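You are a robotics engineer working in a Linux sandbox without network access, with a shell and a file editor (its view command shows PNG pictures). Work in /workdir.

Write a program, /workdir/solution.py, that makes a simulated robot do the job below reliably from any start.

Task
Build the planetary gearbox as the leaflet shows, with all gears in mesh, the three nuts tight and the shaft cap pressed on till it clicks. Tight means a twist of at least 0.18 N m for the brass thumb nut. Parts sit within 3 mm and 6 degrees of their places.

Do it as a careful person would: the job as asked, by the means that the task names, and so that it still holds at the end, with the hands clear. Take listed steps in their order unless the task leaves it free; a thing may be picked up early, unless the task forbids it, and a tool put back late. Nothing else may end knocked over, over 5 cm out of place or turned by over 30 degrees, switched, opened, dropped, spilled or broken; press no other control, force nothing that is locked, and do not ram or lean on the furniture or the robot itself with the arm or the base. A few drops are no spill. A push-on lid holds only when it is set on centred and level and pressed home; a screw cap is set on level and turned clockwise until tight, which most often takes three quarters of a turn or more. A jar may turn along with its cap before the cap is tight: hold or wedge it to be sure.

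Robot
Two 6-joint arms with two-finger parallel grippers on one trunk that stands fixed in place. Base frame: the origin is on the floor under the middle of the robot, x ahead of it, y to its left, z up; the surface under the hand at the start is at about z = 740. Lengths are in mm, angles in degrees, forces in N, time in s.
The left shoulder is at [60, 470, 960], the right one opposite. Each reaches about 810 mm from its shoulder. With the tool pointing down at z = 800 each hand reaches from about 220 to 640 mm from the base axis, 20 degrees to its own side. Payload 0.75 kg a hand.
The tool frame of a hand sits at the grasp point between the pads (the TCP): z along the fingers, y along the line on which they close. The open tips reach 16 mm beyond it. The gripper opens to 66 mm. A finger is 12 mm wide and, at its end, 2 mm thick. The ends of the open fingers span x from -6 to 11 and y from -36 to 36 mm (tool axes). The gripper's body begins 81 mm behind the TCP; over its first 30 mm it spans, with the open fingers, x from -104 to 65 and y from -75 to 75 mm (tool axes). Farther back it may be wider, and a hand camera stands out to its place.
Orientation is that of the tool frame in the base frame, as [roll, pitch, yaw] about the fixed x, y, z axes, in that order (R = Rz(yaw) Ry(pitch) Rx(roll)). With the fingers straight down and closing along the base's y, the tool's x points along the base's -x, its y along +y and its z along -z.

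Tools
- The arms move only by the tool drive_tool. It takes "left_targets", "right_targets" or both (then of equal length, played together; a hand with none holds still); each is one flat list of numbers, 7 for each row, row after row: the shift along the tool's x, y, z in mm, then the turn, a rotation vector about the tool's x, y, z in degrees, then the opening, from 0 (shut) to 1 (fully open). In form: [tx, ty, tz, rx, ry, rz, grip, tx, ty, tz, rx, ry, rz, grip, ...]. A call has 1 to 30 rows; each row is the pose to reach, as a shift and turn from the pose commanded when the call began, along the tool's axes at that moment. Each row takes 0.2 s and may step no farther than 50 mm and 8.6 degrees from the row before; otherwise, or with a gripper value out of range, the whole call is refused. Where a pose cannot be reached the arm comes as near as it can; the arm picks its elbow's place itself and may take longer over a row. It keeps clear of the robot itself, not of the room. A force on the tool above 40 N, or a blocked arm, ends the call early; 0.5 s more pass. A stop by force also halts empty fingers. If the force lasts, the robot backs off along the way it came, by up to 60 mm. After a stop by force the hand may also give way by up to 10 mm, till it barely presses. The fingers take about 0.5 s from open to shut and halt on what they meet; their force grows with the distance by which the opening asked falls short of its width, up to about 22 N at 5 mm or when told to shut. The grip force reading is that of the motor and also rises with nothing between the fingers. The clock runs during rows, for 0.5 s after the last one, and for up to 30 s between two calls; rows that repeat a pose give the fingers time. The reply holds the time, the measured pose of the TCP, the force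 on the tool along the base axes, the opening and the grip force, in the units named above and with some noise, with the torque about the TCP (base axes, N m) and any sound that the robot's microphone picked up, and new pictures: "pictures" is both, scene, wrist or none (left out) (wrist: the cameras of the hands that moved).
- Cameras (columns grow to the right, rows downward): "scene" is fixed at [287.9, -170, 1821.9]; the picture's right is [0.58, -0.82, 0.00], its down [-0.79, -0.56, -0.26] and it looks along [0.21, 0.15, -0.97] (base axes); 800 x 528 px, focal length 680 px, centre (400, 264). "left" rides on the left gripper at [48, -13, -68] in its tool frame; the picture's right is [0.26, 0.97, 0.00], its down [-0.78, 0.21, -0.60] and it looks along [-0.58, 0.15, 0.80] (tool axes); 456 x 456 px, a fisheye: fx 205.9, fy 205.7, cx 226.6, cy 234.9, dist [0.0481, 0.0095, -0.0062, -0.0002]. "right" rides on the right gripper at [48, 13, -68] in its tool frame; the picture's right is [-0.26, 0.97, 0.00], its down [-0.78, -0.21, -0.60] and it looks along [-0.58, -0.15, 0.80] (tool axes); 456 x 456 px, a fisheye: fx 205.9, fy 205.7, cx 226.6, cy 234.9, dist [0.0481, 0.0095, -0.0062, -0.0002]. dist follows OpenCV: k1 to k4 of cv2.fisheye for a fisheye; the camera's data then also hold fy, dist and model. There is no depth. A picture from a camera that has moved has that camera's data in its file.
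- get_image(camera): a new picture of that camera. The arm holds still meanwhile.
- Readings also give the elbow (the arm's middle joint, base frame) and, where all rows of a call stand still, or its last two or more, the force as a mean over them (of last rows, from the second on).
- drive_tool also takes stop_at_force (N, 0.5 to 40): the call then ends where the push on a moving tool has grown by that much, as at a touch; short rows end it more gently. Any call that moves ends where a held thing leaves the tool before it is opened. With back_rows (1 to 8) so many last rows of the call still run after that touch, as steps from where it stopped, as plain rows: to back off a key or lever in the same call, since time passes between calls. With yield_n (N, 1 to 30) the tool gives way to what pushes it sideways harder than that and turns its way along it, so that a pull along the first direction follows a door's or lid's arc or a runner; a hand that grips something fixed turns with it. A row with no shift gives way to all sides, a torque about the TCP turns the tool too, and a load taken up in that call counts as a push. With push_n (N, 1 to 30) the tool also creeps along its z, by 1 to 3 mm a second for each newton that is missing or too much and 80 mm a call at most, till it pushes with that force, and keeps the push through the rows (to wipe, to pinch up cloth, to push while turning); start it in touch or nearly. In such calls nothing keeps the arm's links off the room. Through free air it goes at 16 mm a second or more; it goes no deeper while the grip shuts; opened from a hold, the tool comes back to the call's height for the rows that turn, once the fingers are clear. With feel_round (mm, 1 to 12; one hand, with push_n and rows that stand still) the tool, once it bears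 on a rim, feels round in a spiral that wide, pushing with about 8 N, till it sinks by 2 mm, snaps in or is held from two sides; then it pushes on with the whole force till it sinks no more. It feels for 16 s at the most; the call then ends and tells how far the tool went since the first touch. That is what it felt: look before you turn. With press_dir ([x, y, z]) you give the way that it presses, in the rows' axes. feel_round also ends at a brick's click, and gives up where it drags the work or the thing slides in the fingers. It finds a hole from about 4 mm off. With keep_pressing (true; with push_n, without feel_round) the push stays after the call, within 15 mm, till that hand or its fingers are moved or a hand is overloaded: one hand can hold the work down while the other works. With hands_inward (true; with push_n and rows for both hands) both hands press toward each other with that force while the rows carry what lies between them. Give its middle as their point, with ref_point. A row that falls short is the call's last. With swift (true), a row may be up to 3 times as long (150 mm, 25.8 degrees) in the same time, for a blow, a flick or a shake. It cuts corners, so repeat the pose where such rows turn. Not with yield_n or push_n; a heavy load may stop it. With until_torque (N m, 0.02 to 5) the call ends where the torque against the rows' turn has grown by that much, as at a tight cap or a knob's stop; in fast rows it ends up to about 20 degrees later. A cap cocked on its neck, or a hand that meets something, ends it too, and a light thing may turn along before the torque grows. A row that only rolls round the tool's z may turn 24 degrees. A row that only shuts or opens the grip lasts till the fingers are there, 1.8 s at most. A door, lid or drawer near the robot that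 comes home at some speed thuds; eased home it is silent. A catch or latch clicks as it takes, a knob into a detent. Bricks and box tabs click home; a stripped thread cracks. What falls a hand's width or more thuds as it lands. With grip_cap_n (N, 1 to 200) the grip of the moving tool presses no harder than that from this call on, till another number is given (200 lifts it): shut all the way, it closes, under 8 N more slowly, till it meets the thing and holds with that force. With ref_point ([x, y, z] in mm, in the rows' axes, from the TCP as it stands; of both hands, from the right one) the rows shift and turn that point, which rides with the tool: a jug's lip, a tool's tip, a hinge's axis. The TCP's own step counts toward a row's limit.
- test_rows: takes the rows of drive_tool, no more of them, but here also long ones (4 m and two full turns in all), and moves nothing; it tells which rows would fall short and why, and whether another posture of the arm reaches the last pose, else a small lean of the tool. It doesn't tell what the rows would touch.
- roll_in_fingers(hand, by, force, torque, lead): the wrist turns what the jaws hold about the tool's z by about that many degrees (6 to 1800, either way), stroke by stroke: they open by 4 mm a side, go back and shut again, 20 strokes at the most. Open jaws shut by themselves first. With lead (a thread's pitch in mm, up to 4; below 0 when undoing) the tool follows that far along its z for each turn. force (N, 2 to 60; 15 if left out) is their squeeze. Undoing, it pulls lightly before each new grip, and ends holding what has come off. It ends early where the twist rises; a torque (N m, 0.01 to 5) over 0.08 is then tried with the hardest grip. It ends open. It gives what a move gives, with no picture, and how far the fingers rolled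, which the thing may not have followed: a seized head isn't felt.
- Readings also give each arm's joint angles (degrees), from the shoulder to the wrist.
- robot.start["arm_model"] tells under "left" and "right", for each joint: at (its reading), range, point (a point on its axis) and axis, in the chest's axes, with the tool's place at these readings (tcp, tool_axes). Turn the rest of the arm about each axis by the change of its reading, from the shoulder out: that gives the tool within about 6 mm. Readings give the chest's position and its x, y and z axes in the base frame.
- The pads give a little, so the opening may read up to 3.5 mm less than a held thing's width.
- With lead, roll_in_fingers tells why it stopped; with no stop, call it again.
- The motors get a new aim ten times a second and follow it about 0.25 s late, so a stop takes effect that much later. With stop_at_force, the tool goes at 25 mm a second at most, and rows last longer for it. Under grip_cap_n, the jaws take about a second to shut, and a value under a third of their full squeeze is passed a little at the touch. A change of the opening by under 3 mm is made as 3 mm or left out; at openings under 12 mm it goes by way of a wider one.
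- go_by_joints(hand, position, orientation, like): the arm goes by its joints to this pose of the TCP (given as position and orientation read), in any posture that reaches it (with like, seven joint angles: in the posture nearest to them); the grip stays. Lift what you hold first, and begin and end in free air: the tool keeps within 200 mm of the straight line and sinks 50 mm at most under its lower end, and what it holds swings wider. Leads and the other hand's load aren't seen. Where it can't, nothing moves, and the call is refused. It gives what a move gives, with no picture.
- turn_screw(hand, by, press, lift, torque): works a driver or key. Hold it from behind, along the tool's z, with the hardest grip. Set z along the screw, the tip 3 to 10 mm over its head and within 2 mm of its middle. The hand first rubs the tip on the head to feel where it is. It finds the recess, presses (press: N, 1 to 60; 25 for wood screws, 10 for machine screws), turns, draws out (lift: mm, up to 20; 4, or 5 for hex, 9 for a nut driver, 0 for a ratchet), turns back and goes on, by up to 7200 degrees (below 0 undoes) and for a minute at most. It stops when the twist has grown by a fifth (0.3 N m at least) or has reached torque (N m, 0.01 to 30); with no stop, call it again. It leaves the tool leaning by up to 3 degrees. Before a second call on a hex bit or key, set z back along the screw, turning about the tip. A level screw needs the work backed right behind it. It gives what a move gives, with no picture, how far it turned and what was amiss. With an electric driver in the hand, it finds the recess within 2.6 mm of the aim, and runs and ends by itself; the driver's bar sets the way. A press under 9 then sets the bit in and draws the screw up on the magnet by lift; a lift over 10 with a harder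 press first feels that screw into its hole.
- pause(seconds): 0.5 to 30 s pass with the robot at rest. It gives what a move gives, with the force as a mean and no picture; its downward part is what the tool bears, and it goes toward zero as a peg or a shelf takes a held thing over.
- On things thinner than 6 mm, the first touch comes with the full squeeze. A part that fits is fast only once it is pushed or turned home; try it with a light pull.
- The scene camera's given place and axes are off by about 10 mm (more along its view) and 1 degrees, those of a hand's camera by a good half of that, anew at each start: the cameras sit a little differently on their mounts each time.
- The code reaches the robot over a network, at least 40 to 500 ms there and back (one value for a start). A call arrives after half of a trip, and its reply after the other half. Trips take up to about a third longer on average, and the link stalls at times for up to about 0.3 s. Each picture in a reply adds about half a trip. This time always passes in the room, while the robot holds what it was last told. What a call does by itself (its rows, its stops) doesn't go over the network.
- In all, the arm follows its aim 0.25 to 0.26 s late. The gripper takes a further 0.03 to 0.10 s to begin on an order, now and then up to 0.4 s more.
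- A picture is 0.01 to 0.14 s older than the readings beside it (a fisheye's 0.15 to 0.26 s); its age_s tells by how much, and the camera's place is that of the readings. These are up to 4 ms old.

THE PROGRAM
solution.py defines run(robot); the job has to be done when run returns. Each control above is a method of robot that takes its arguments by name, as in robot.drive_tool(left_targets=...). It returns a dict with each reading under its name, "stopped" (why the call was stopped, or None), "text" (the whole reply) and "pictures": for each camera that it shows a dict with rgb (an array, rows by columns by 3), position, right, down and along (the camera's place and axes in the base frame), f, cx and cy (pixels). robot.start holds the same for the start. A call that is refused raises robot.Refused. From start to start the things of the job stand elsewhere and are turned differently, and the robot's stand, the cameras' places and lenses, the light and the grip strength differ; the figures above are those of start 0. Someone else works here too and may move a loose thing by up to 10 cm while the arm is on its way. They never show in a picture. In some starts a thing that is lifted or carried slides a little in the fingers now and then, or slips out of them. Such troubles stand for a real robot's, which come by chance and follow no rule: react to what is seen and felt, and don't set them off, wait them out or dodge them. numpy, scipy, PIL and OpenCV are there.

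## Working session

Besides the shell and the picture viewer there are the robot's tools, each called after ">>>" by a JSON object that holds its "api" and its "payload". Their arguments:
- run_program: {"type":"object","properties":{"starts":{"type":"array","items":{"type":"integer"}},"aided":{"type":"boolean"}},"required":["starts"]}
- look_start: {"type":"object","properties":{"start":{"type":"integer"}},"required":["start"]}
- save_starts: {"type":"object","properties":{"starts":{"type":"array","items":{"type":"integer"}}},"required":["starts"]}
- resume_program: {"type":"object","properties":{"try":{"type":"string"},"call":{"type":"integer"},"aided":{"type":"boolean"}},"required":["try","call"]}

Start 0 reads:
t: 0.0
left_position: [275.3, 88.9, 1057.2]
left_orientation: [178.8, -0.7, 179.8]
left_force: [-0.4, 0.4, -0.1]
left_ft_torque: [-0.01, 0.0, 0.0]
left_finger_gap: 65.9
left_grasp_force: 0.1
left_joint angles: [60.5, 16.8, 0.0, 68.1, 0.1, 96.5, 60.3]
left_elbow: [131.1, 345.0, 1230.1]
right_position: [330.0, -126.7, 1051.6]
right_orientation: [-179.0, -0.8, -179.7]
right_force: [-0.2, -0.3, -0.3]
right_ft_torque: [-0.02, 0.03, 0.02]
right_finger_gap: 65.9
right_grasp_force: 0.0
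right_joint angles: [51.8, 16.4, 0.0, 69.7, 0.0, 95.1, 51.5]
right_elbow: [148.0, -358.9, 1231.1]
chest position: [-0.2, 0.1, 960.0]
chest axes: [[1.0, 0.0, 0.0], [0.0, 1.0, 0.0], [0.0, 0.0, 1.0]]
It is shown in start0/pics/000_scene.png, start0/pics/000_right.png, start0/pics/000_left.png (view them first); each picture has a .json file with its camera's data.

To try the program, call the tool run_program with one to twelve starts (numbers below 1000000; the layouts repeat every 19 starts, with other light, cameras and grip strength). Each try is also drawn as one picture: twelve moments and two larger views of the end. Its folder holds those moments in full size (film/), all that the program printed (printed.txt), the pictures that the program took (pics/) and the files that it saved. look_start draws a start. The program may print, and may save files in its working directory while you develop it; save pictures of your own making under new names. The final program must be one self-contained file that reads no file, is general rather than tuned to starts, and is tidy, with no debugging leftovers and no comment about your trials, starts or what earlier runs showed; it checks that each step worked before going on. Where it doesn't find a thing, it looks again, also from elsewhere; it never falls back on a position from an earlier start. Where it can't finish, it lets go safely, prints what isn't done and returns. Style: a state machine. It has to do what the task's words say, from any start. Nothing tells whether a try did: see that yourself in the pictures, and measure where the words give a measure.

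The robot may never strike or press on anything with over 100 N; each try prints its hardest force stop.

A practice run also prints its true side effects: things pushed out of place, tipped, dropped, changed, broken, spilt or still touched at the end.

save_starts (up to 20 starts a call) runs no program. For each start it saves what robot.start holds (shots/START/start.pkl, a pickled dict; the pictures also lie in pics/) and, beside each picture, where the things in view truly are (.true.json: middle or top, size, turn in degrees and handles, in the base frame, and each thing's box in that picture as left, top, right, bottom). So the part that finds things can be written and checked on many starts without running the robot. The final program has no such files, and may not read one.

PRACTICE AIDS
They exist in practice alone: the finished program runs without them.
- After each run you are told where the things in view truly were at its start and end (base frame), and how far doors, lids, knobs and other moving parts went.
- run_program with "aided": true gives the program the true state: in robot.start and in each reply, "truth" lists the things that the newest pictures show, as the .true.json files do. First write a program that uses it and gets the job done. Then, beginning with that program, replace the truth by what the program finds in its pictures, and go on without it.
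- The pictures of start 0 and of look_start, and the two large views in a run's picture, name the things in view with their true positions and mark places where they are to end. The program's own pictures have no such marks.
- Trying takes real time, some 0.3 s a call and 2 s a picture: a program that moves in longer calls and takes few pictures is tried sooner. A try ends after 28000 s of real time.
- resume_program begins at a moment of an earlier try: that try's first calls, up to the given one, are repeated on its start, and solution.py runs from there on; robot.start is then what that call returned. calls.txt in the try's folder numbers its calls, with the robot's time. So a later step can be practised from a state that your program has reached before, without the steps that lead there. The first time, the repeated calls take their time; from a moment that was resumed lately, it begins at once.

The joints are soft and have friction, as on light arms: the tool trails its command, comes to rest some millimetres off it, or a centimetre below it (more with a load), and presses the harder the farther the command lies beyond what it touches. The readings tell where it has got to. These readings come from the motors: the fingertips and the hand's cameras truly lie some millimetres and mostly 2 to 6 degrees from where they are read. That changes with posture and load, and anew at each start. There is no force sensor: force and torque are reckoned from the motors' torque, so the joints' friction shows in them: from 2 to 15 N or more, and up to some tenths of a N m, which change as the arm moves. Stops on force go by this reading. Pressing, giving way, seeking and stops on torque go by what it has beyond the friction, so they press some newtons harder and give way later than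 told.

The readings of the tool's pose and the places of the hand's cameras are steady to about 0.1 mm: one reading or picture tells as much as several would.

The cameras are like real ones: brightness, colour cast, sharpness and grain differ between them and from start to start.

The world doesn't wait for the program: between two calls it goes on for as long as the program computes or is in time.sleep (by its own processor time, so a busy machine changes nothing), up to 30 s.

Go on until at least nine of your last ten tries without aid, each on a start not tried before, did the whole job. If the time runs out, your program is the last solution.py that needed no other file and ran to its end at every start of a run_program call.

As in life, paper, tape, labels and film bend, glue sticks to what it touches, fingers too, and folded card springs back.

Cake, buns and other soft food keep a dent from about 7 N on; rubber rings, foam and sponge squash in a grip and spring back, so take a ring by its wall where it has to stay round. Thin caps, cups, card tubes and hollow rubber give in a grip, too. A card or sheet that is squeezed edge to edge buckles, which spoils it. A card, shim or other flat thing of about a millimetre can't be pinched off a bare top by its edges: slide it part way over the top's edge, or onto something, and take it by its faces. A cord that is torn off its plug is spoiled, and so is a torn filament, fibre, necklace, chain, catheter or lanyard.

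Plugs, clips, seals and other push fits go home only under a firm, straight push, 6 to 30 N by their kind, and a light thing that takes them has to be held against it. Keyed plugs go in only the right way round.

```bash
cd /workdir; ls -laR . | head -60; cat start0/pics/*.json; nproc; free -g; python3 -c "import cv2,scipy,numpy;print(cv2.__version__,scipy.__version__,numpy.__version__)"; pip list 2>/dev/null
```

```text
.:
total 16
drwxr-xr-x  4 agent agent 4096 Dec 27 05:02 .
drwxr-xr-x 22 root  root  4096 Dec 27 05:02 ..
drwxr-xr-x  2 agent agent 4096 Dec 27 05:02 pics
drwxr-xr-x  3 agent agent 4096 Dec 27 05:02 start0

./pics:
total 8
drwxr-xr-x 2 agent agent 4096 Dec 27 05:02 .
drwxr-xr-x 4 agent agent 4096 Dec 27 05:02 ..

./start0:
total 12
drwxr-xr-x 3 agent agent 4096 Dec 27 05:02 .
drwxr-xr-x 4 agent agent 4096 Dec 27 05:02 ..
drwxr-xr-x 2 agent agent 4096 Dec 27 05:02 pics

./start0/pics:
total 1164
drwxr-xr-x 2 agent agent   4096 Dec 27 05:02 .
drwxr-xr-x 3 agent agent   4096 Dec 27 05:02 ..
-rw-r--r-- 1 agent agent    272 Jan  1  1970 000_left.json
-rw-r--r-- 1 agent agent 283406 Jan  1  1970 000_left.png
-rw-r--r-- 1 agent agent    276 Jan  1  1970 000_right.json
-rw-r--r-- 1 agent agent 261297 Jan  1  1970 000_right.png
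-rw-r--r-- 1 agent agent    196 Jan  1  1970 000_scene.json
-rw-r--r-- 1 agent agent 621237 Jan  1  1970 000_scene.png
{"position": [228.6, 75.1, 1124.9], "right": [-0.2543, 0.9669, 0.0223], "down": [0.7829, 0.1923, 0.5916], "along": [0.5678, 0.1678, -0.8059], "f": 205.9, "cx": 226.6, "cy": 234.9, "fy": 205.7, "dist": [0.0481, 0.0095, -0.0062, -0.0002], "model": "fisheye", "age_s": 0.254}{"position": [283.0, -113.5, 1119.6], "right": [0.2496, 0.9682, -0.0197], "down": [0.7844, -0.1901, 0.5903], "along": [0.5677, -0.1627, -0.8069], "f": 205.9, "cx": 226.6, "cy": 234.9, "fy": 205.7, "dist": [0.0481, 0.0095, -0.0062, -0.0002], "model": "fisheye", "age_s": 0.246}{"position": [287.9, -170.0, 1821.9], "right": [0.5784, -0.8158, 0.0], "down": [-0.7881, -0.5587, -0.2585], "along": [0.2109, 0.1495, -0.966], "f": 680.3, "cx": 400.0, "cy": 264.0, "age_s": 0.097}2
               total        used        free      shared  buff/cache   available
Mem:               3           0           3           0           0           3
Swap:              0           0           0
4.12.0 1.16.1 2.3.5
```

View /workdir/start0/pics/000_scene.png

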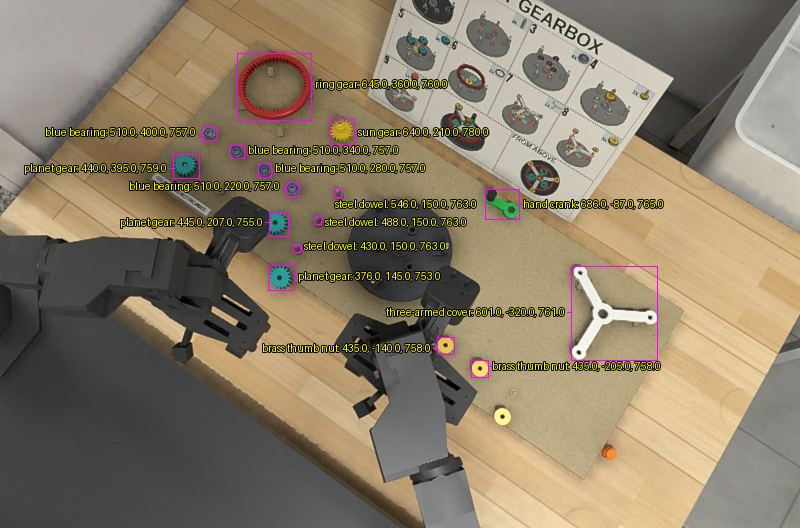

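View /workdir/start0/pics/000_right.png

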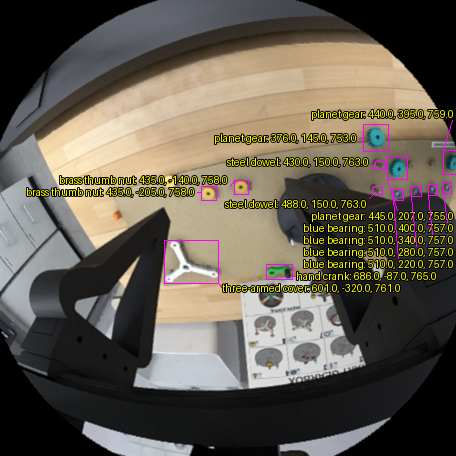

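View /workdir/start0/pics/000_left.png

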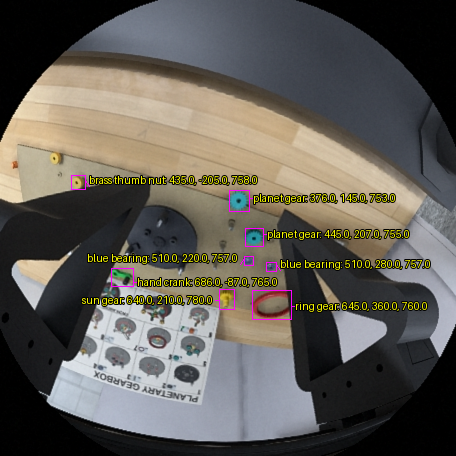

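>>> {"api": "save_starts", "payload": {"starts": [0,1,2,3,4,5,6,7,8,9,10,11,12,13,14,15,16,17,18]}}

```text
shots/0: start.pkl, pics/000_scene.true.json, pics/000_right.true.json, pics/000_left.true.json
shots/1: start.pkl, pics/000_scene.true.json, pics/000_right.true.json, pics/000_left.true.json
shots/2: start.pkl, pics/000_scene.true.json, pics/000_right.true.json, pics/000_left.true.json
shots/3: start.pkl, pics/000_scene.true.json, pics/000_right.true.json, pics/000_left.true.json
shots/4: start.pkl, pics/000_scene.true.json, pics/000_right.true.json, pics/000_left.true.json
shots/5: start.pkl, pics/000_scene.true.json, pics/000_right.true.json, pics/000_left.true.json
shots/6: start.pkl, pics/000_scene.true.json, pics/000_right.true.json, pics/000_left.true.json
shots/7: start.pkl, pics/000_scene.true.json, pics/000_right.true.json, pics/000_left.true.json
shots/8: start.pkl, pics/000_scene.true.json, pics/000_right.true.json, pics/000_left.true.json
shots/9: start.pkl, pics/000_scene.true.json, pics/000_right.true.json, pics/000_left.true.json
shots/10: start.pkl, pics/000_scene.true.json, pics/000_right.true.json, pics/000_left.true.json
shots/11: start.pkl, pics/000_scene.true.json, pics/000_right.true.json, pics/000_left.true.json
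shots/12: start.pkl, pics/000_scene.true.json, pics/000_right.true.json, pics/000_left.true.json
shots/13: start.pkl, pics/000_scene.true.json, pics/000_right.true.json, pics/000_left.true.json
shots/14: start.pkl, pics/000_scene.true.json, pics/000_right.true.json, pics/000_left.true.json
shots/15: start.pkl, pics/000_scene.true.json, pics/000_right.true.json, pics/000_left.true.json
shots/16: start.pkl, pics/000_scene.true.json, pics/000_right.true.json, pics/000_left.true.json
shots/17: start.pkl, pics/000_scene.true.json, pics/000_right.true.json, pics/000_left.true.json
shots/18: start.pkl, pics/000_scene.true.json, pics/000_right.true.json, pics/000_left.true.json
```

>>> {"api": "look_start", "payload": {"start": 1}}

```text
t: 0.0
left_position: [396.0, 128.6, 958.3]
left_orientation: [179.1, -0.9, 179.7]
left_force: [-1.1, 0.1, -0.5]
left_ft_torque: [0.01, 0.0, 0.03]
left_finger_gap: 65.9
left_grasp_force: 0.0
left_joint angles: [45.4, 26.5, 0.0, 71.9, 0.0, 82.9, 45.0]
left_elbow: [191.0, 337.1, 1202.1]
right_position: [363.6, -205.6, 1028.9]
right_orientation: [-179.3, -0.9, -179.7]
right_force: [0.3, 0.3, 0.1]
right_ft_torque: [0.0, 0.0, -0.04]
right_finger_gap: 65.9
right_grasp_force: 0.2
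right_joint angles: [41.0, 9.2, 0.0, 84.2, 0.1, 87.7, 40.7]
right_elbow: [140.8, -400.1, 1246.9]
chest position: [0.0, 0.0, 960.0]
chest axes: [[1.0, 0.0004, 0.0], [-0.0004, 1.0, 0.0], [0.0, 0.0, 1.0]]
pictures: runs/002_start1/pics/000_scene.png, runs/002_start1/pics/000_right.png, runs/002_start1/pics/000_left.png
```

```bash
cd /workdir; ls shots/0 shots/0/pics; cat shots/0/pics/000_scene.true.json; echo; python3 -c "
import pickle
d=pickle.load(open('shots/0/start.pkl','rb'))
for k,v in d.items():
    if k!='pictures': print(k,v)
for k,v in d['pictures'].items():
    print(k,{a:b for a,b in v.items() if a!='rgb'})
"
```

```text
shots/0:
pics
start.pkl

shots/0/pics:
000_left.json
000_left.png
000_left.true.json
000_right.json
000_right.png
000_right.true.json
000_scene.json
000_scene.png
000_scene.true.json
{"time_s": 0.0, "things": [{"name": "steel dowel", "centre": [430.0, 150.0, 763.0], "size": [8.0, 8.0, 30.0], "yaw": -90.0, "tilt": 0, "foot_top_z": [748.0, 778.0], "box": [293, 244, 300, 252]}, {"name": "planet gear", "centre": [440.0, 395.0, 759.0], "size": [40.0, 39.0, 14.0], "yaw": -90.0, "tilt": 0, "foot_top_z": [752.0, 766.0], "box": [173, 154, 199, 178]}, {"name": "steel dowel", "centre": [488.0, 150.0, 763.0], "size": [8.0, 8.0, 30.0], "yaw": -90.0, "tilt": 0, "foot_top_z": [748.0, 778.0], "box": [315, 216, 321, 224]}, {"name": "planet gear", "centre": [445.0, 207.0, 755.0], "size": [40.0, 39.0, 14.0], "yaw": -16.0, "tilt": 0, "foot_top_z": [748.0, 762.0], "box": [269, 212, 288, 236]}, {"name": "steel dowel", "centre": [546.0, 150.0, 763.0], "size": [8.0, 8.0, 30.0], "yaw": -90.0, "tilt": 0, "foot_top_z": [748.0, 778.0], "box": [335, 188, 341, 197]}, {"name": "planet gear", "centre": [376.0, 145.0, 753.0], "size": [40.0, 39.0, 14.0], "yaw": 53.0, "tilt":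 17, "foot_top_z": [738.0, 768.0], "box": [268, 265, 294, 290]}, {"name": "blue bearing", "centre": [510.0, 400.0, 757.0], "size": [22.0, 22.0, 7.0], "yaw": -90.0, "tilt": 0, "foot_top_z": [754.0, 761.0], "box": [202, 127, 216, 140]}, {"name": "blue bearing", "centre": [510.0, 340.0, 757.0], "size": [22.0, 22.0, 7.0], "yaw": -90.0, "tilt": 0, "foot_top_z": [754.0, 761.0], "box": [230, 145, 244, 158]}, {"name": "blue bearing", "centre": [510.0, 280.0, 757.0], "size": [22.0, 22.0, 7.0], "yaw": -90.0, "tilt": 0, "foot_top_z": [754.0, 761.0], "box": [258, 163, 271, 177]}, {"name": "blue bearing", "centre": [510.0, 220.0, 757.0], "size": [22.0, 22.0, 7.0], "yaw": -90.0, "tilt": 0, "foot_top_z": [754.0, 761.0], "box": [286, 182, 299, 196]}, {"name": "sun gear", "centre": [640.0, 210.0, 780.0], "size": [40.0, 39.0, 61.0], "yaw": -90.0, "tilt": 0, "foot_top_z": [749.0, 810.0], "box": [330, 118, 354, 144]}, {"name": "ring gear", "centre": [645.0, 360.0, 760.0], "size": [128.0, 128.0, 14.0], "yaw": 148.0, "tilt": 4, "foot_top_z": [747.0, 772.0], "box": [237, 53, 311, 120]}, {"name": "three-armed cover", "centre": [601.0, -320.0, 761.0], "size": [152.0, 134.0, 10.0], "yaw": -90.0, "tilt": 0, "foot_top_z": [756.0, 766.0], "box": [571, 266, 657, 360]}, {"name": "hand crank", "centre": [686.0, -87.0, 765.0], "size": [61.0, 28.0, 35.0], "yaw": 92.0, "tilt": 0, "foot_top_z": [748.0, 783.0], "box": [485, 189, 519, 219]}, {"name": "brass thumb nut", "centre": [435.0, -140.0, 758.0], "size": [26.0, 26.0, 14.0], "yaw": -90.0, "tilt": 0, "foot_top_z": [751.0, 765.0], "box": [437, 337, 454, 354]}, {"name": "brass thumb nut", "centre": [435.0, -205.0, 758.0], "size": [26.0, 26.0, 14.0], "yaw": -90.0, "tilt": 0, "foot_top_z": [751.0, 765.0], "box": [471, 360, 488, 377]}]}
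stopped None
text t: 0.0
left_position: [275.3, 88.9, 1057.2]
left_orientation: [178.8, -0.7, 179.8]
left_force: [-0.4, 0.4, -0.1]
left_ft_torque: [-0.01, 0.0, 0.0]
left_finger_gap: 65.9
left_grasp_force: 0.1
left_joint angles: [60.5, 16.8, 0.0, 68.1, 0.1, 96.5, 60.3]
left_elbow: [131.1, 345.0, 1230.1]
right_position: [330.0, -126.7, 1051.6]
right_orientation: [-179.0, -0.8, -179.7]
right_force: [-0.2, -0.3, -0.3]
right_ft_torque: [-0.02, 0.03, 0.02]
right_finger_gap: 65.9
right_grasp_force: 0.0
right_joint angles: [51.8, 16.4, 0.0, 69.7, 0.0, 95.1, 51.5]
right_elbow: [148.0, -358.9, 1231.1]
chest position: [-0.2, 0.1, 960.0]
chest axes: [[1.0, 0.0, 0.0], [0.0, 1.0, 0.0], [0.0, 0.0, 1.0]]
t 0.0
left_position [275.3, 88.9, 1057.2]
left_orientation [178.8, -0.7, 179.8]
left_force [-0.4, 0.4, -0.1]
left_ft_torque [-0.01, 0.0, 0.0]
left_finger_gap 65.9
left_grasp_force 0.1
left_joint angles [60.5, 16.8, 0.0, 68.1, 0.1, 96.5, 60.3]
left_elbow [131.1, 345.0, 1230.1]
right_position [330.0, -126.7, 1051.6]
right_orientation [-179.0, -0.8, -179.7]
right_force [-0.2, -0.3, -0.3]
right_ft_torque [-0.02, 0.03, 0.02]
right_finger_gap 65.9
right_grasp_force 0.0
right_joint angles [51.8, 16.4, 0.0, 69.7, 0.0, 95.1, 51.5]
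right_elbow [148.0, -358.9, 1231.1]
chest position [-0.2, 0.1, 960.0]
chest axes [[1.0, 0.0, 0.0], [0.0, 1.0, 0.0], [0.0, 0.0, 1.0]]
arm_model {'left': {'at': [60.51, 16.77, 0.0, 68.08, 0.07, 96.53, 60.31], 'range': [[-175.0, 175.0], [-104.0, 70.0], [0.0, 0.0], [2.0, 178.0], [-175.0, 175.0], [-105.0, 126.0], [-175.0, 175.0]], 'point': [[60.0, 470.0, -48.0], [60.0, 470.0, 0.0], [60.0, 470.0, 0.0], [130.7, 345.0, 270.1], [228.7, 171.7, 288.0], [277.8, 85.0, 297.0], [276.4, 87.1, 192.3]], 'axis': [[0.0, 0.0, -1.0], [0.8704, 0.4923, 0.0], [0.0, 0.0, 0.0], [0.8704, 0.4923, 0.0], [-0.4903, 0.8669, -0.0898], [0.8705, 0.4922, -0.0012], [0.0128, -0.0203, 0.9997]], 'slides': [False, False, False, False, False, False, False], 'tcp': [275.3, 89.0, 97.3], 'tool_axes': [[-0.9999, 0.0027, 0.0121], [0.0029, 0.9998, 0.0203], [-0.012, 0.0203, -0.9997]]}, 'right': {'at': [51.84, 16.36, 0.0, 69.75, 0.03, 95.13, 51.49], 'range': [[-175.0, 175.0], [-104.0, 70.0], [0.0, 0.0], [2.0, 178.0], [-175.0, 175.0], [-105.0, 126.0], [-175.0, 175.0]], 'point': [[60.0, -470.0, -48.1], [60.0, -470.0, 0.0], [60.0, -470.0, 0.0], [147.5, -358.6, 271.1], [270.8, -201.7, 284.6], [332.5, -123.3, 291.4], [331.0, -125.0, 186.7]], 'axis': [[0.0, 0.0, 1.0], [-0.7863, 0.6179, 0.0], [0.0, 0.0, 0.0], [-0.7863, 0.6179, 0.0], [0.6165, 0.7845, 0.0678], [-0.7863, 0.6178, 0.0006], [-0.0138, -0.0167, -0.9998]], 'slides': [False, False, False, False, False, False, False], 'tcp': [329.8, -126.6, 91.7], 'tool_axes': [[-0.9999, -0.0052, 0.0131], [-0.0054, 0.9998, -0.0166], [-0.013, -0.0167, -0.9998]]}}
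scene {'position': array([ 287.9, -170. , 1821.9]), 'right': array([ 0.5784, -0.8158,  0.    ]), 'down': array([-0.7881, -0.5587, -0.2585]), 'along': array([ 0.2109,  0.1495, -0.966 ]), 'f': 680.3, 'cx': 400.0, 'cy': 264.0, 'age_s': 0.097}
right {'position': array([ 283. , -113.5, 1119.6]), 'right': array([ 0.2496,  0.9682, -0.0197]), 'down': array([ 0.7844, -0.1901,  0.5903]), 'along': array([ 0.5677, -0.1627, -0.8069]), 'f': 205.9, 'cx': 226.6, 'cy': 234.9, 'fy': 205.7, 'dist': array([ 0.0481,  0.0095, -0.0062, -0.0002]), 'model': 'fisheye', 'age_s': 0.246}
left {'position': array([ 228.6,   75.1, 1124.9]), 'right': array([-0.2543,  0.9669,  0.0223]), 'down': array([0.7829, 0.1923, 0.5916]), 'along': array([ 0.5678,  0.1678, -0.8059]), 'f': 205.9, 'cx': 226.6, 'cy': 234.9, 'fy': 205.7, 'dist': array([ 0.0481,  0.0095, -0.0062, -0.0002]), 'model': 'fisheye', 'age_s': 0.254}
```

View /workdir/runs/002_start1/pics/000_scene.png

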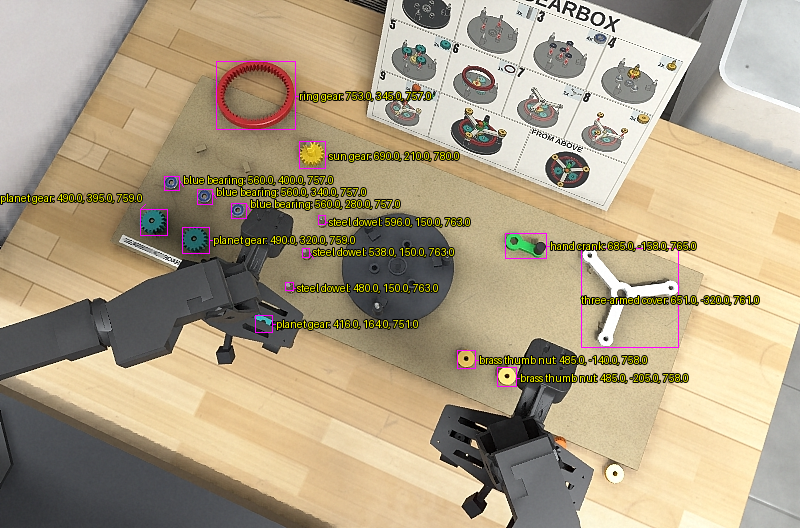

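```bash
cd /workdir; mkdir -p dev v; cat > dev/sheet.py <<'E'
import pickle,cv2,numpy as np,json
ims=[]
for s in range(19):
    d=pickle.load(open(f'shots/{s}/start.pkl','rb'))
    im=d['pictures']['scene']['rgb'][...,::-1].copy()
    cv2.putText(im,str(s),(10,30),0,1,(0,0,255),2)
    ims.append(im)
ims.append(ims[0]*0)
for k in range(5):
    a=ims[4*k:4*k+4]
    cv2.imwrite(f'v/sheet{k}.png',np.vstack([np.hstack(a[:2]),np.hstack(a[2:])]))
E
python3 dev/sheet.py
python3 - <<'E'
import json,pickle
for s in range(19):
    th={}
    for c in ['scene','left','right']:
        for t in json.load(open(f'/workdir/shots/{s}/pics/000_{c}.true.json'))['things']:
            th[(t['name'],tuple(t['centre']))]=t
    d=pickle.load(open(f'/workdir/shots/{s}/start.pkl','rb'))
    print('==',s,d['pictures']['scene']['position'],d['chest position'],d['left_position'],d['right_position'])
    names=sorted(set(k[0] for k in th))
    for n in names:
        print('  ',n,[ (tuple(int(x) for x in t['centre']),int(t['yaw']),t['tilt']) for k,t in sorted(th.items()) if k[0]==n])
E
```

```text
== 0 [ 287.9 -170.  1821.9] [-0.2, 0.1, 960.0] [275.3, 88.9, 1057.2] [330.0, -126.7, 1051.6]
   blue bearing [((510, 220, 757), -90, 0), ((510, 280, 757), -90, 0), ((510, 340, 757), -90, 0), ((510, 400, 757), -90, 0)]
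   brass thumb nut [((435, -205, 758), -90, 0), ((435, -140, 758), -90, 0)]
   hand crank [((686, -87, 765), 92, 0)]
   planet gear [((376, 145, 753), 53, 17), ((440, 395, 759), -90, 0), ((445, 207, 755), -16, 0)]
   ring gear [((645, 360, 760), 148, 4)]
   steel dowel [((430, 150, 763), -90, 0), ((488, 150, 763), -90, 0), ((546, 150, 763), -90, 0)]
   sun gear [((640, 210, 780), -90, 0)]
   three-armed cover [((601, -320, 761), -90, 0)]
== 1 [ 345.3 -117.3 1805.5] [0.0, 0.0, 960.0] [396.0, 128.6, 958.3] [363.6, -205.6, 1028.9]
   blue bearing [((560, 220, 757), -90, 0), ((560, 280, 757), -90, 0), ((560, 340, 757), -90, 0), ((560, 400, 757), -90, 0)]
   brass thumb nut [((485, -205, 758), -90, 0), ((485, -140, 758), -90, 0)]
   hand crank [((685, -158, 765), -90, 0)]
   planet gear [((416, 164, 751), -126, 12), ((490, 320, 759), -90, 0), ((490, 395, 759), -90, 0)]
   ring gear [((753, 345, 757), -35, 9)]
   steel dowel [((480, 150, 763), -90, 0), ((538, 150, 763), -90, 0), ((596, 150, 763), -90, 0)]
   sun gear [((690, 210, 780), -90, 0)]
   three-armed cover [((651, -320, 761), -90, 0)]
== 2 [  -5.9  789.  1801.4] [0.0, 0.0, 960.1] [335.5, 111.1, 1008.4] [366.3, -201.2, 1030.4]
   blue bearing [((510, 220, 757), -90, 0), ((510, 280, 757), -90, 0), ((510, 340, 757), -90, 0), ((510, 400, 757), -90, 0)]
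   brass thumb nut [((435, -205, 758), -90, 0), ((435, -140, 758), -90, 0)]
   hand crank [((681, -61, 765), -88, 0)]
   planet gear [((333, 127, 747), -137, 0), ((440, 320, 759), -90, 0), ((440, 395, 759), -90, 0)]
   ring gear [((712, 366, 755), 27, 7)]
   steel dowel [((430, 150, 763), -90, 0), ((488, 150, 763), -90, 0), ((546, 150, 763), -90, 0)]
   sun gear [((640, 210, 780), -90, 0)]
   three-armed cover [((601, -320, 761), -90, 0)]
== 3 [ 215.7  317.9 1810.2] [-0.1, -0.0, 960.0] [333.8, 116.6, 1030.5] [323.8, -142.7, 1052.9]
   blue bearing [((510, 220, 757), -90, 0), ((510, 280, 757), -90, 0), ((510, 340, 757), -90, 0), ((510, 400, 757), -90, 0)]
   brass thumb nut [((343, -356, 747), -157, 0), ((435, -205, 758), -90, 0), ((435, -140, 758), -90, 0)]
   hand crank [((635, -159, 765), -90, 0)]
   planet gear [((335, 147, 747), -75, 0), ((440, 395, 759), -90, 0), ((456, 281, 755), -14, 0)]
   ring gear [((657, 432, 755), 92, 7)]
   steel dowel [((430, 150, 763), -90, 0), ((546, 150, 763), -90, 0)]
   sun gear [((640, 210, 780), -90, 0)]
   three-armed cover [((601, -320, 761), -90, 0)]
== 4 [  42.4  734.8 1285.1] [-0.0, -0.1, 959.9] [314.3, 162.3, 1061.9] [333.4, -115.1, 1001.6]
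   blue bearing [((560, 220, 757), -90, 0), ((560, 280, 757), -90, 0), ((560, 340, 757), -90, 0), ((560, 400, 757), -90, 0)]
   brass thumb nut [((485, -205, 758), -90, 0), ((485, -140, 758), -90, 0)]
   hand crank [((685, -159, 765), -90, 0)]
   planet gear [((384, 209, 747), -25, 0), ((490, 395, 759), -90, 0), ((504, 201, 755), -144, 0)]
   ring gear [((701, 370, 759), 32, 4)]
   steel dowel [((480, 150, 763), -90, 0), ((538, 150, 763), -90, 0), ((596, 150, 763), -90, 0)]
   sun gear [((690, 210, 780), -90, 0)]
   three-armed cover [((651, -320, 761), -90, 0)]
== 5 [ 241.6  -77.7 1809.4] [-0.1, -0.1, 959.8] [355.6, 286.3, 1071.4] [348.4, -49.7, 1014.1]
   blue bearing [((510, 320, 757), -90, 0), ((510, 380, 757), -90, 0), ((510, 440, 757), -90, 0), ((510, 500, 757), -90, 0)]
   brass thumb nut [((359, -144, 747), -61, 0), ((435, -105, 758), -90, 0)]
   hand crank [((635, -58, 765), -90, 0)]
   planet gear [((348, 281, 747), 170, 0), ((435, 302, 755), 7, 0), ((440, 495, 759), -90, 0)]
   ring gear [((707, 452, 756), -176, 8)]
   steel dowel [((430, 250, 763), -90, 0), ((488, 250, 763), -90, 0), ((546, 250, 763), -90, 0)]
   sun gear [((640, 310, 780), -90, 0)]
   three-armed cover [((601, -220, 761), -90, 0)]
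== 6 [ 283.5   -3.  1824.4] [-0.1, -0.0, 960.1] [330.4, 125.7, 987.4] [420.8, -265.5, 1008.9]
   blue bearing [((560, 170, 757), -90, 0), ((560, 230, 757), -90, 0), ((560, 290, 757), -90, 0), ((560, 350, 757), -90, 0)]
   brass thumb nut [((485, -255, 758), -90, 0), ((485, -190, 758), -90, 0)]
   hand crank [((685, -209, 765), -90, 0)]
   planet gear [((425, 136, 752), -165, 16), ((436, 60, 755), -7, 0), ((490, 270, 759), -90, 0)]
   ring gear [((756, 325, 755), -177, 7)]
   steel dowel [((480, 100, 763), -90, 0), ((538, 100, 763), -90, 0), ((596, 100, 763), -90, 0)]
   sun gear [((690, 160, 780), -90, 0)]
   three-armed cover [((651, -370, 761), -90, 0)]
== 7 [  17.4  828.  1889.2] [-0.1, -0.1, 959.7] [364.1, 204.5, 1033.8] [343.4, -77.4, 1029.8]
   blue bearing [((510, 320, 757), -90, 0), ((510, 380, 757), -90, 0), ((510, 440, 757), -90, 0), ((510, 500, 757), -90, 0)]
   brass thumb nut [((386, -148, 755), -113, 0), ((435, -105, 758), -90, 0)]
   hand crank [((676, 91, 765), 95, 0)]
   planet gear [((372, 253, 752), 145, 15), ((440, 420, 759), -90, 0), ((440, 495, 759), -90, 0)]
   ring gear [((692, 479, 755), 114, 0)]
   steel dowel [((430, 250, 763), -90, 0), ((488, 250, 763), -90, 0), ((546, 250, 763), -90, 0)]
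   sun gear [((640, 310, 780), -90, 0)]
   three-armed cover [((601, -220, 761), -90, 0)]
== 8 [ 243.1 -233.6 1773.1] [-0.2, -0.2, 960.1] [270.7, 103.0, 1061.3] [321.5, -145.7, 1025.5]
   blue bearing [((510, 220, 757), -90, 0), ((510, 280, 757), -90, 0), ((510, 340, 757), -90, 0), ((510, 400, 757), -90, 0)]
   brass thumb nut [((435, -205, 758), -90, 0), ((435, -140, 758), -90, 0)]
   hand crank [((695, -106, 765), 94, 0)]
   planet gear [((360, 152, 747), 81, 0), ((440, 245, 759), -90, 0), ((440, 395, 759), -90, 0)]
   ring gear [((697, 341, 757), -82, 9)]
   steel dowel [((430, 150, 763), -90, 0), ((488, 150, 763), -90, 0), ((546, 150, 763), -90, 0)]
   sun gear [((640, 210, 780), -90, 0)]
   three-armed cover [((601, -320, 761), -90, 0)]
== 9 [ 262.6 -104.3 1832.5] [-0.0, 0.1, 959.8] [330.8, 124.0, 997.7] [311.0, -168.2, 1051.9]
   blue bearing [((510, 220, 757), -90, 0), ((510, 280, 757), -90, 0), ((510, 340, 757), -90, 0), ((510, 400, 757), -90, 0)]
   brass thumb nut [((435, -205, 758), -90, 0), ((435, -140, 758), -90, 0)]
   hand crank [((635, -158, 765), -90, 0)]
   planet gear [((345, 167, 747), 145, 0), ((440, 320, 759), -90, 0), ((440, 395, 759), -90, 0)]
   ring gear [((624, 368, 760), 30, 4)]
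   steel dowel [((430, 150, 763), -90, 0), ((488, 150, 763), -90, 0), ((546, 150, 763), -90, 0)]
   sun gear [((640, 210, 780), -90, 0)]
   three-armed cover [((601, -320, 761), -90, 0)]
== 10 [ 310.9 -659.1 1533.4] [0.1, -0.1, 960.1] [334.0, 114.6, 1012.2] [327.4, -132.1, 1048.8]
   blue bearing [((510, 220, 757), -90, 0), ((510, 280, 757), -90, 0), ((510, 340, 757), -90, 0), ((510, 400, 757), -90, 0)]
   brass thumb nut [((435, -205, 758), -90, 0), ((435, -140, 758), -90, 0)]
   hand crank [((635, -158, 765), -90, 0)]
   planet gear [((346, 174, 747), -55, 0), ((449, 360, 755), -165, 0), ((461, 292, 755), -21, 0)]
   ring gear [((686, 403, 755), -163, 7)]
   steel dowel [((430, 150, 763), -90, 0), ((488, 150, 763), -90, 0), ((546, 150, 763), -90, 0)]
   sun gear [((640, 210, 780), -90, 0)]
   three-armed cover [((601, -320, 761), -90, 0)]
== 11 [ 179.8  -30.2 1786.8] [0.0, -0.0, 960.2] [432.5, 302.5, 1029.2] [343.8, -75.4, 1024.1]
   blue bearing [((510, 320, 757), -90, 0), ((510, 380, 757), -90, 0), ((510, 440, 757), -90, 0), ((510, 500, 757), -90, 0)]
   brass thumb nut [((435, -149, 755), -2, 0), ((435, -105, 758), -90, 0)]
   hand crank [((635, -58, 765), -90, 0)]
   planet gear [((351, 251, 747), 58, 0), ((440, 420, 759), -90, 0), ((440, 495, 759), -90, 0)]
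   ring gear [((695, 462, 757), -59, 9)]
   steel dowel [((430, 250, 763), -90, 0), ((488, 250, 763), -90, 0), ((670, 164, 763), -108, 0)]
   sun gear [((640, 310, 780), -90, 0)]
   three-armed cover [((601, -220, 761), -90, 0)]
== 12 [ 243.   -87.8 1844. ] [0.1, 0.2, 960.1] [275.2, 91.5, 1066.3] [328.7, -127.7, 1017.8]
   blue bearing [((510, 220, 757), -90, 0), ((510, 280, 757), -90, 0), ((510, 340, 757), -90, 0), ((510, 400, 757), -90, 0)]
   brass thumb nut [((371, -248, 747), -90, 0), ((435, -205, 758), -90, 0)]
   hand crank [((635, -159, 765), -90, 0)]
   planet gear [((357, 110, 747), 97, 0), ((376, 188, 752), 115, 17), ((464, 412, 755), -93, 0)]
   ring gear [((644, 410, 758), 162, 3)]
   steel dowel [((430, 150, 763), -90, 0), ((488, 150, 763), -90, 0), ((546, 150, 763), -90, 0)]
   sun gear [((640, 210, 780), -90, 0)]
   three-armed cover [((601, -320, 761), -90, 0)]
== 13 [ 297.7 -108.1 1824.6] [-0.2, -0.1, 960.1] [376.7, 180.9, 987.1] [323.9, -141.2, 1011.6]
   blue bearing [((510, 220, 757), -90, 0), ((510, 280, 757), -90, 0), ((510, 340, 757), -90, 0), ((510, 400, 757), -90, 0)]
   brass thumb nut [((435, -205, 758), -90, 0), ((435, -140, 758), -90, 0)]
   hand crank [((635, -159, 765), -90, 0)]
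   planet gear [((333, 193, 747), 142, 0), ((416, 194, 755), -178, 0), ((440, 395, 759), -90, 0)]
   ring gear [((657, 318, 758), 80, 3)]
   steel dowel [((430, 150, 763), -90, 0), ((488, 150, 763), -90, 0), ((546, 150, 763), -90, 0)]
   sun gear [((640, 210, 780), -90, 0)]
   three-armed cover [((601, -320, 761), -90, 0)]
== 14 [ 255.9   16.8 1804. ] [0.0, -0.1, 959.8] [366.4, 199.9, 980.1] [344.4, -74.2, 1014.3]
   blue bearing [((510, 320, 757), -90, 0), ((510, 380, 757), -90, 0), ((510, 440, 757), -90, 0), ((510, 500, 757), -90, 0)]
   brass thumb nut [((367, -144, 747), 171, 0), ((432, -145, 755), 80, 0)]
   hand crank [((635, -59, 765), -90, 0)]
   planet gear [((377, 209, 753), 177, 18), ((379, 290, 753), 138, 20), ((440, 495, 759), -90, 0)]
   ring gear [((697, 431, 757), -23, 9)]
   steel dowel [((430, 250, 763), -90, 0), ((488, 250, 763), -90, 0), ((682, 151, 763), 29, 0)]
   sun gear [((640, 310, 780), -90, 0)]
   three-armed cover [((601, -220, 761), -90, 0)]
== 15 [ 243.6 -159.  1823.3] [0.1, 0.2, 960.2] [319.1, 152.5, 1040.8] [263.9, -119.1, 1085.3]
   blue bearing [((510, 220, 757), -90, 0), ((510, 280, 757), -90, 0), ((510, 340, 757), -90, 0), ((510, 400, 757), -90, 0)]
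   brass thumb nut [((376, -247, 749), -163, 16), ((435, -140, 758), -90, 0)]
   hand crank [((635, -159, 765), -90, 0)]
   planet gear [((376, 167, 753), -141, 17), ((440, 395, 759), -90, 0), ((457, 218, 755), 172, 0)]
   ring gear [((703, 341, 757), 154, 9)]
   steel dowel [((430, 150, 763), -90, 0), ((488, 150, 763), -90, 0), ((546, 150, 763), -90, 0)]
   sun gear [((640, 210, 780), -90, 0)]
   three-armed cover [((601, -320, 761), -90, 0)]
== 16 [  45.5  498.3 1621.6] [-0.1, -0.1, 960.0] [358.9, 214.6, 999.8] [280.0, -70.5, 1075.0]
   blue bearing [((510, 320, 757), -90, 0), ((510, 380, 757), -90, 0), ((510, 440, 757), -90, 0), ((510, 500, 757), -90, 0)]
   brass thumb nut [((435, -105, 758), -90, 0), ((435, -40, 758), -90, 0)]
   hand crank [((635, -59, 765), -90, 0)]
   planet gear [((362, 239, 747), -6, 0), ((440, 420, 759), -90, 0), ((440, 495, 759), -90, 0)]
   ring gear [((646, 430, 760), 25, 4)]
   steel dowel [((430, 250, 763), -90, 0), ((488, 250, 763), -90, 0), ((668, 149, 763), -88, 0)]
   sun gear [((640, 310, 780), -90, 0)]
   three-armed cover [((601, -220, 761), -90, 0)]
== 17 [ 117.5 -810.6 1100.7] [-0.1, 0.1, 960.0] [334.4, 114.7, 1000.4] [368.8, -195.4, 1013.6]
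   blue bearing [((510, 220, 757), -90, 0), ((510, 280, 757), -90, 0), ((510, 340, 757), -90, 0), ((510, 400, 757), -90, 0)]
   brass thumb nut [((377, -249, 751), 26, 40), ((435, -205, 758), -90, 0)]
   hand crank [((683, -89, 765), -92, 0)]
   planet gear [((339, 178, 747), 131, 0), ((436, 194, 755), -38, 0), ((440, 320, 759), -90, 0)]
   ring gear [((698, 342, 757), -170, 9)]
   steel dowel [((430, 150, 763), -90, 0), ((488, 150, 763), -90, 0), ((546, 150, 763), -90, 0)]
   sun gear [((640, 210, 780), -90, 0)]
   three-armed cover [((601, -320, 761), -90, 0)]
== 18 [ 294.9  -60.  1824.8] [-0.0, 0.0, 959.8] [273.5, 96.4, 1077.6] [272.5, -96.1, 1056.6]
   blue bearing [((510, 220, 757), -90, 0), ((510, 280, 757), -90, 0), ((510, 340, 757), -90, 0), ((510, 400, 757), -90, 0)]
   brass thumb nut [((435, -205, 758), -90, 0), ((435, -140, 758), -90, 0)]
   hand crank [((701, -109, 765), -92, 0)]
   planet gear [((336, 163, 747), 88, 0), ((440, 245, 759), -90, 0), ((440, 320, 759), -90, 0)]
   ring gear [((701, 361, 756), -8, 9)]
   steel dowel [((430, 150, 763), -90, 0), ((488, 150, 763), -90, 0), ((546, 150, 763), -90, 0)]
   sun gear [((640, 210, 780), -90, 0)]
   three-armed cover [((601, -320, 761), -90, 0)]
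```

View /workdir/v/sheet0.png

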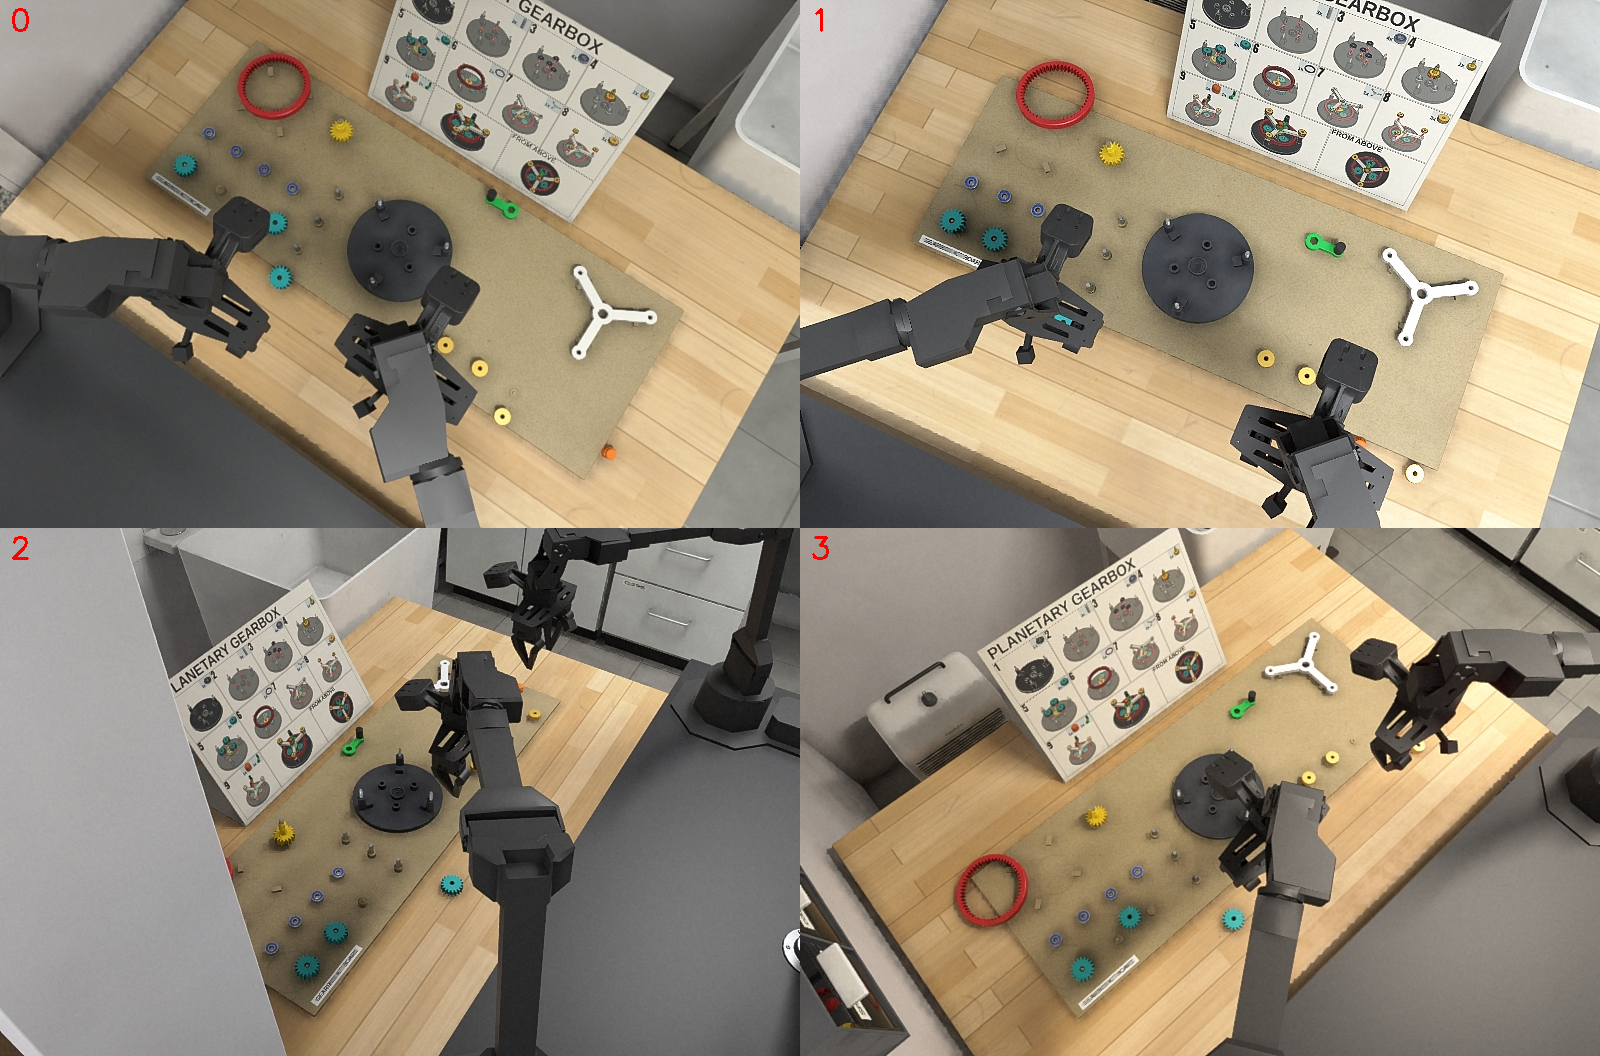

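```bash
cd /workdir; python3 - <<'E'
import pickle,cv2,numpy as np
ims=[]
for s in [4,7,10,11,14,16,17,12,15]:
    d=pickle.load(open(f'shots/{s}/start.pkl','rb'))
    im=d['pictures']['scene']['rgb'][...,::-1].copy()
    cv2.putText(im,str(s),(10,30),0,1,(0,0,255),2)
    ims.append(cv2.resize(im,None,fx=.82,fy=.82,interpolation=cv2.INTER_AREA))
cv2.imwrite('v/a.png',np.vstack([np.hstack(ims[i:i+3]) for i in (0,3,6)]))
E
```

```text
(no output)
```

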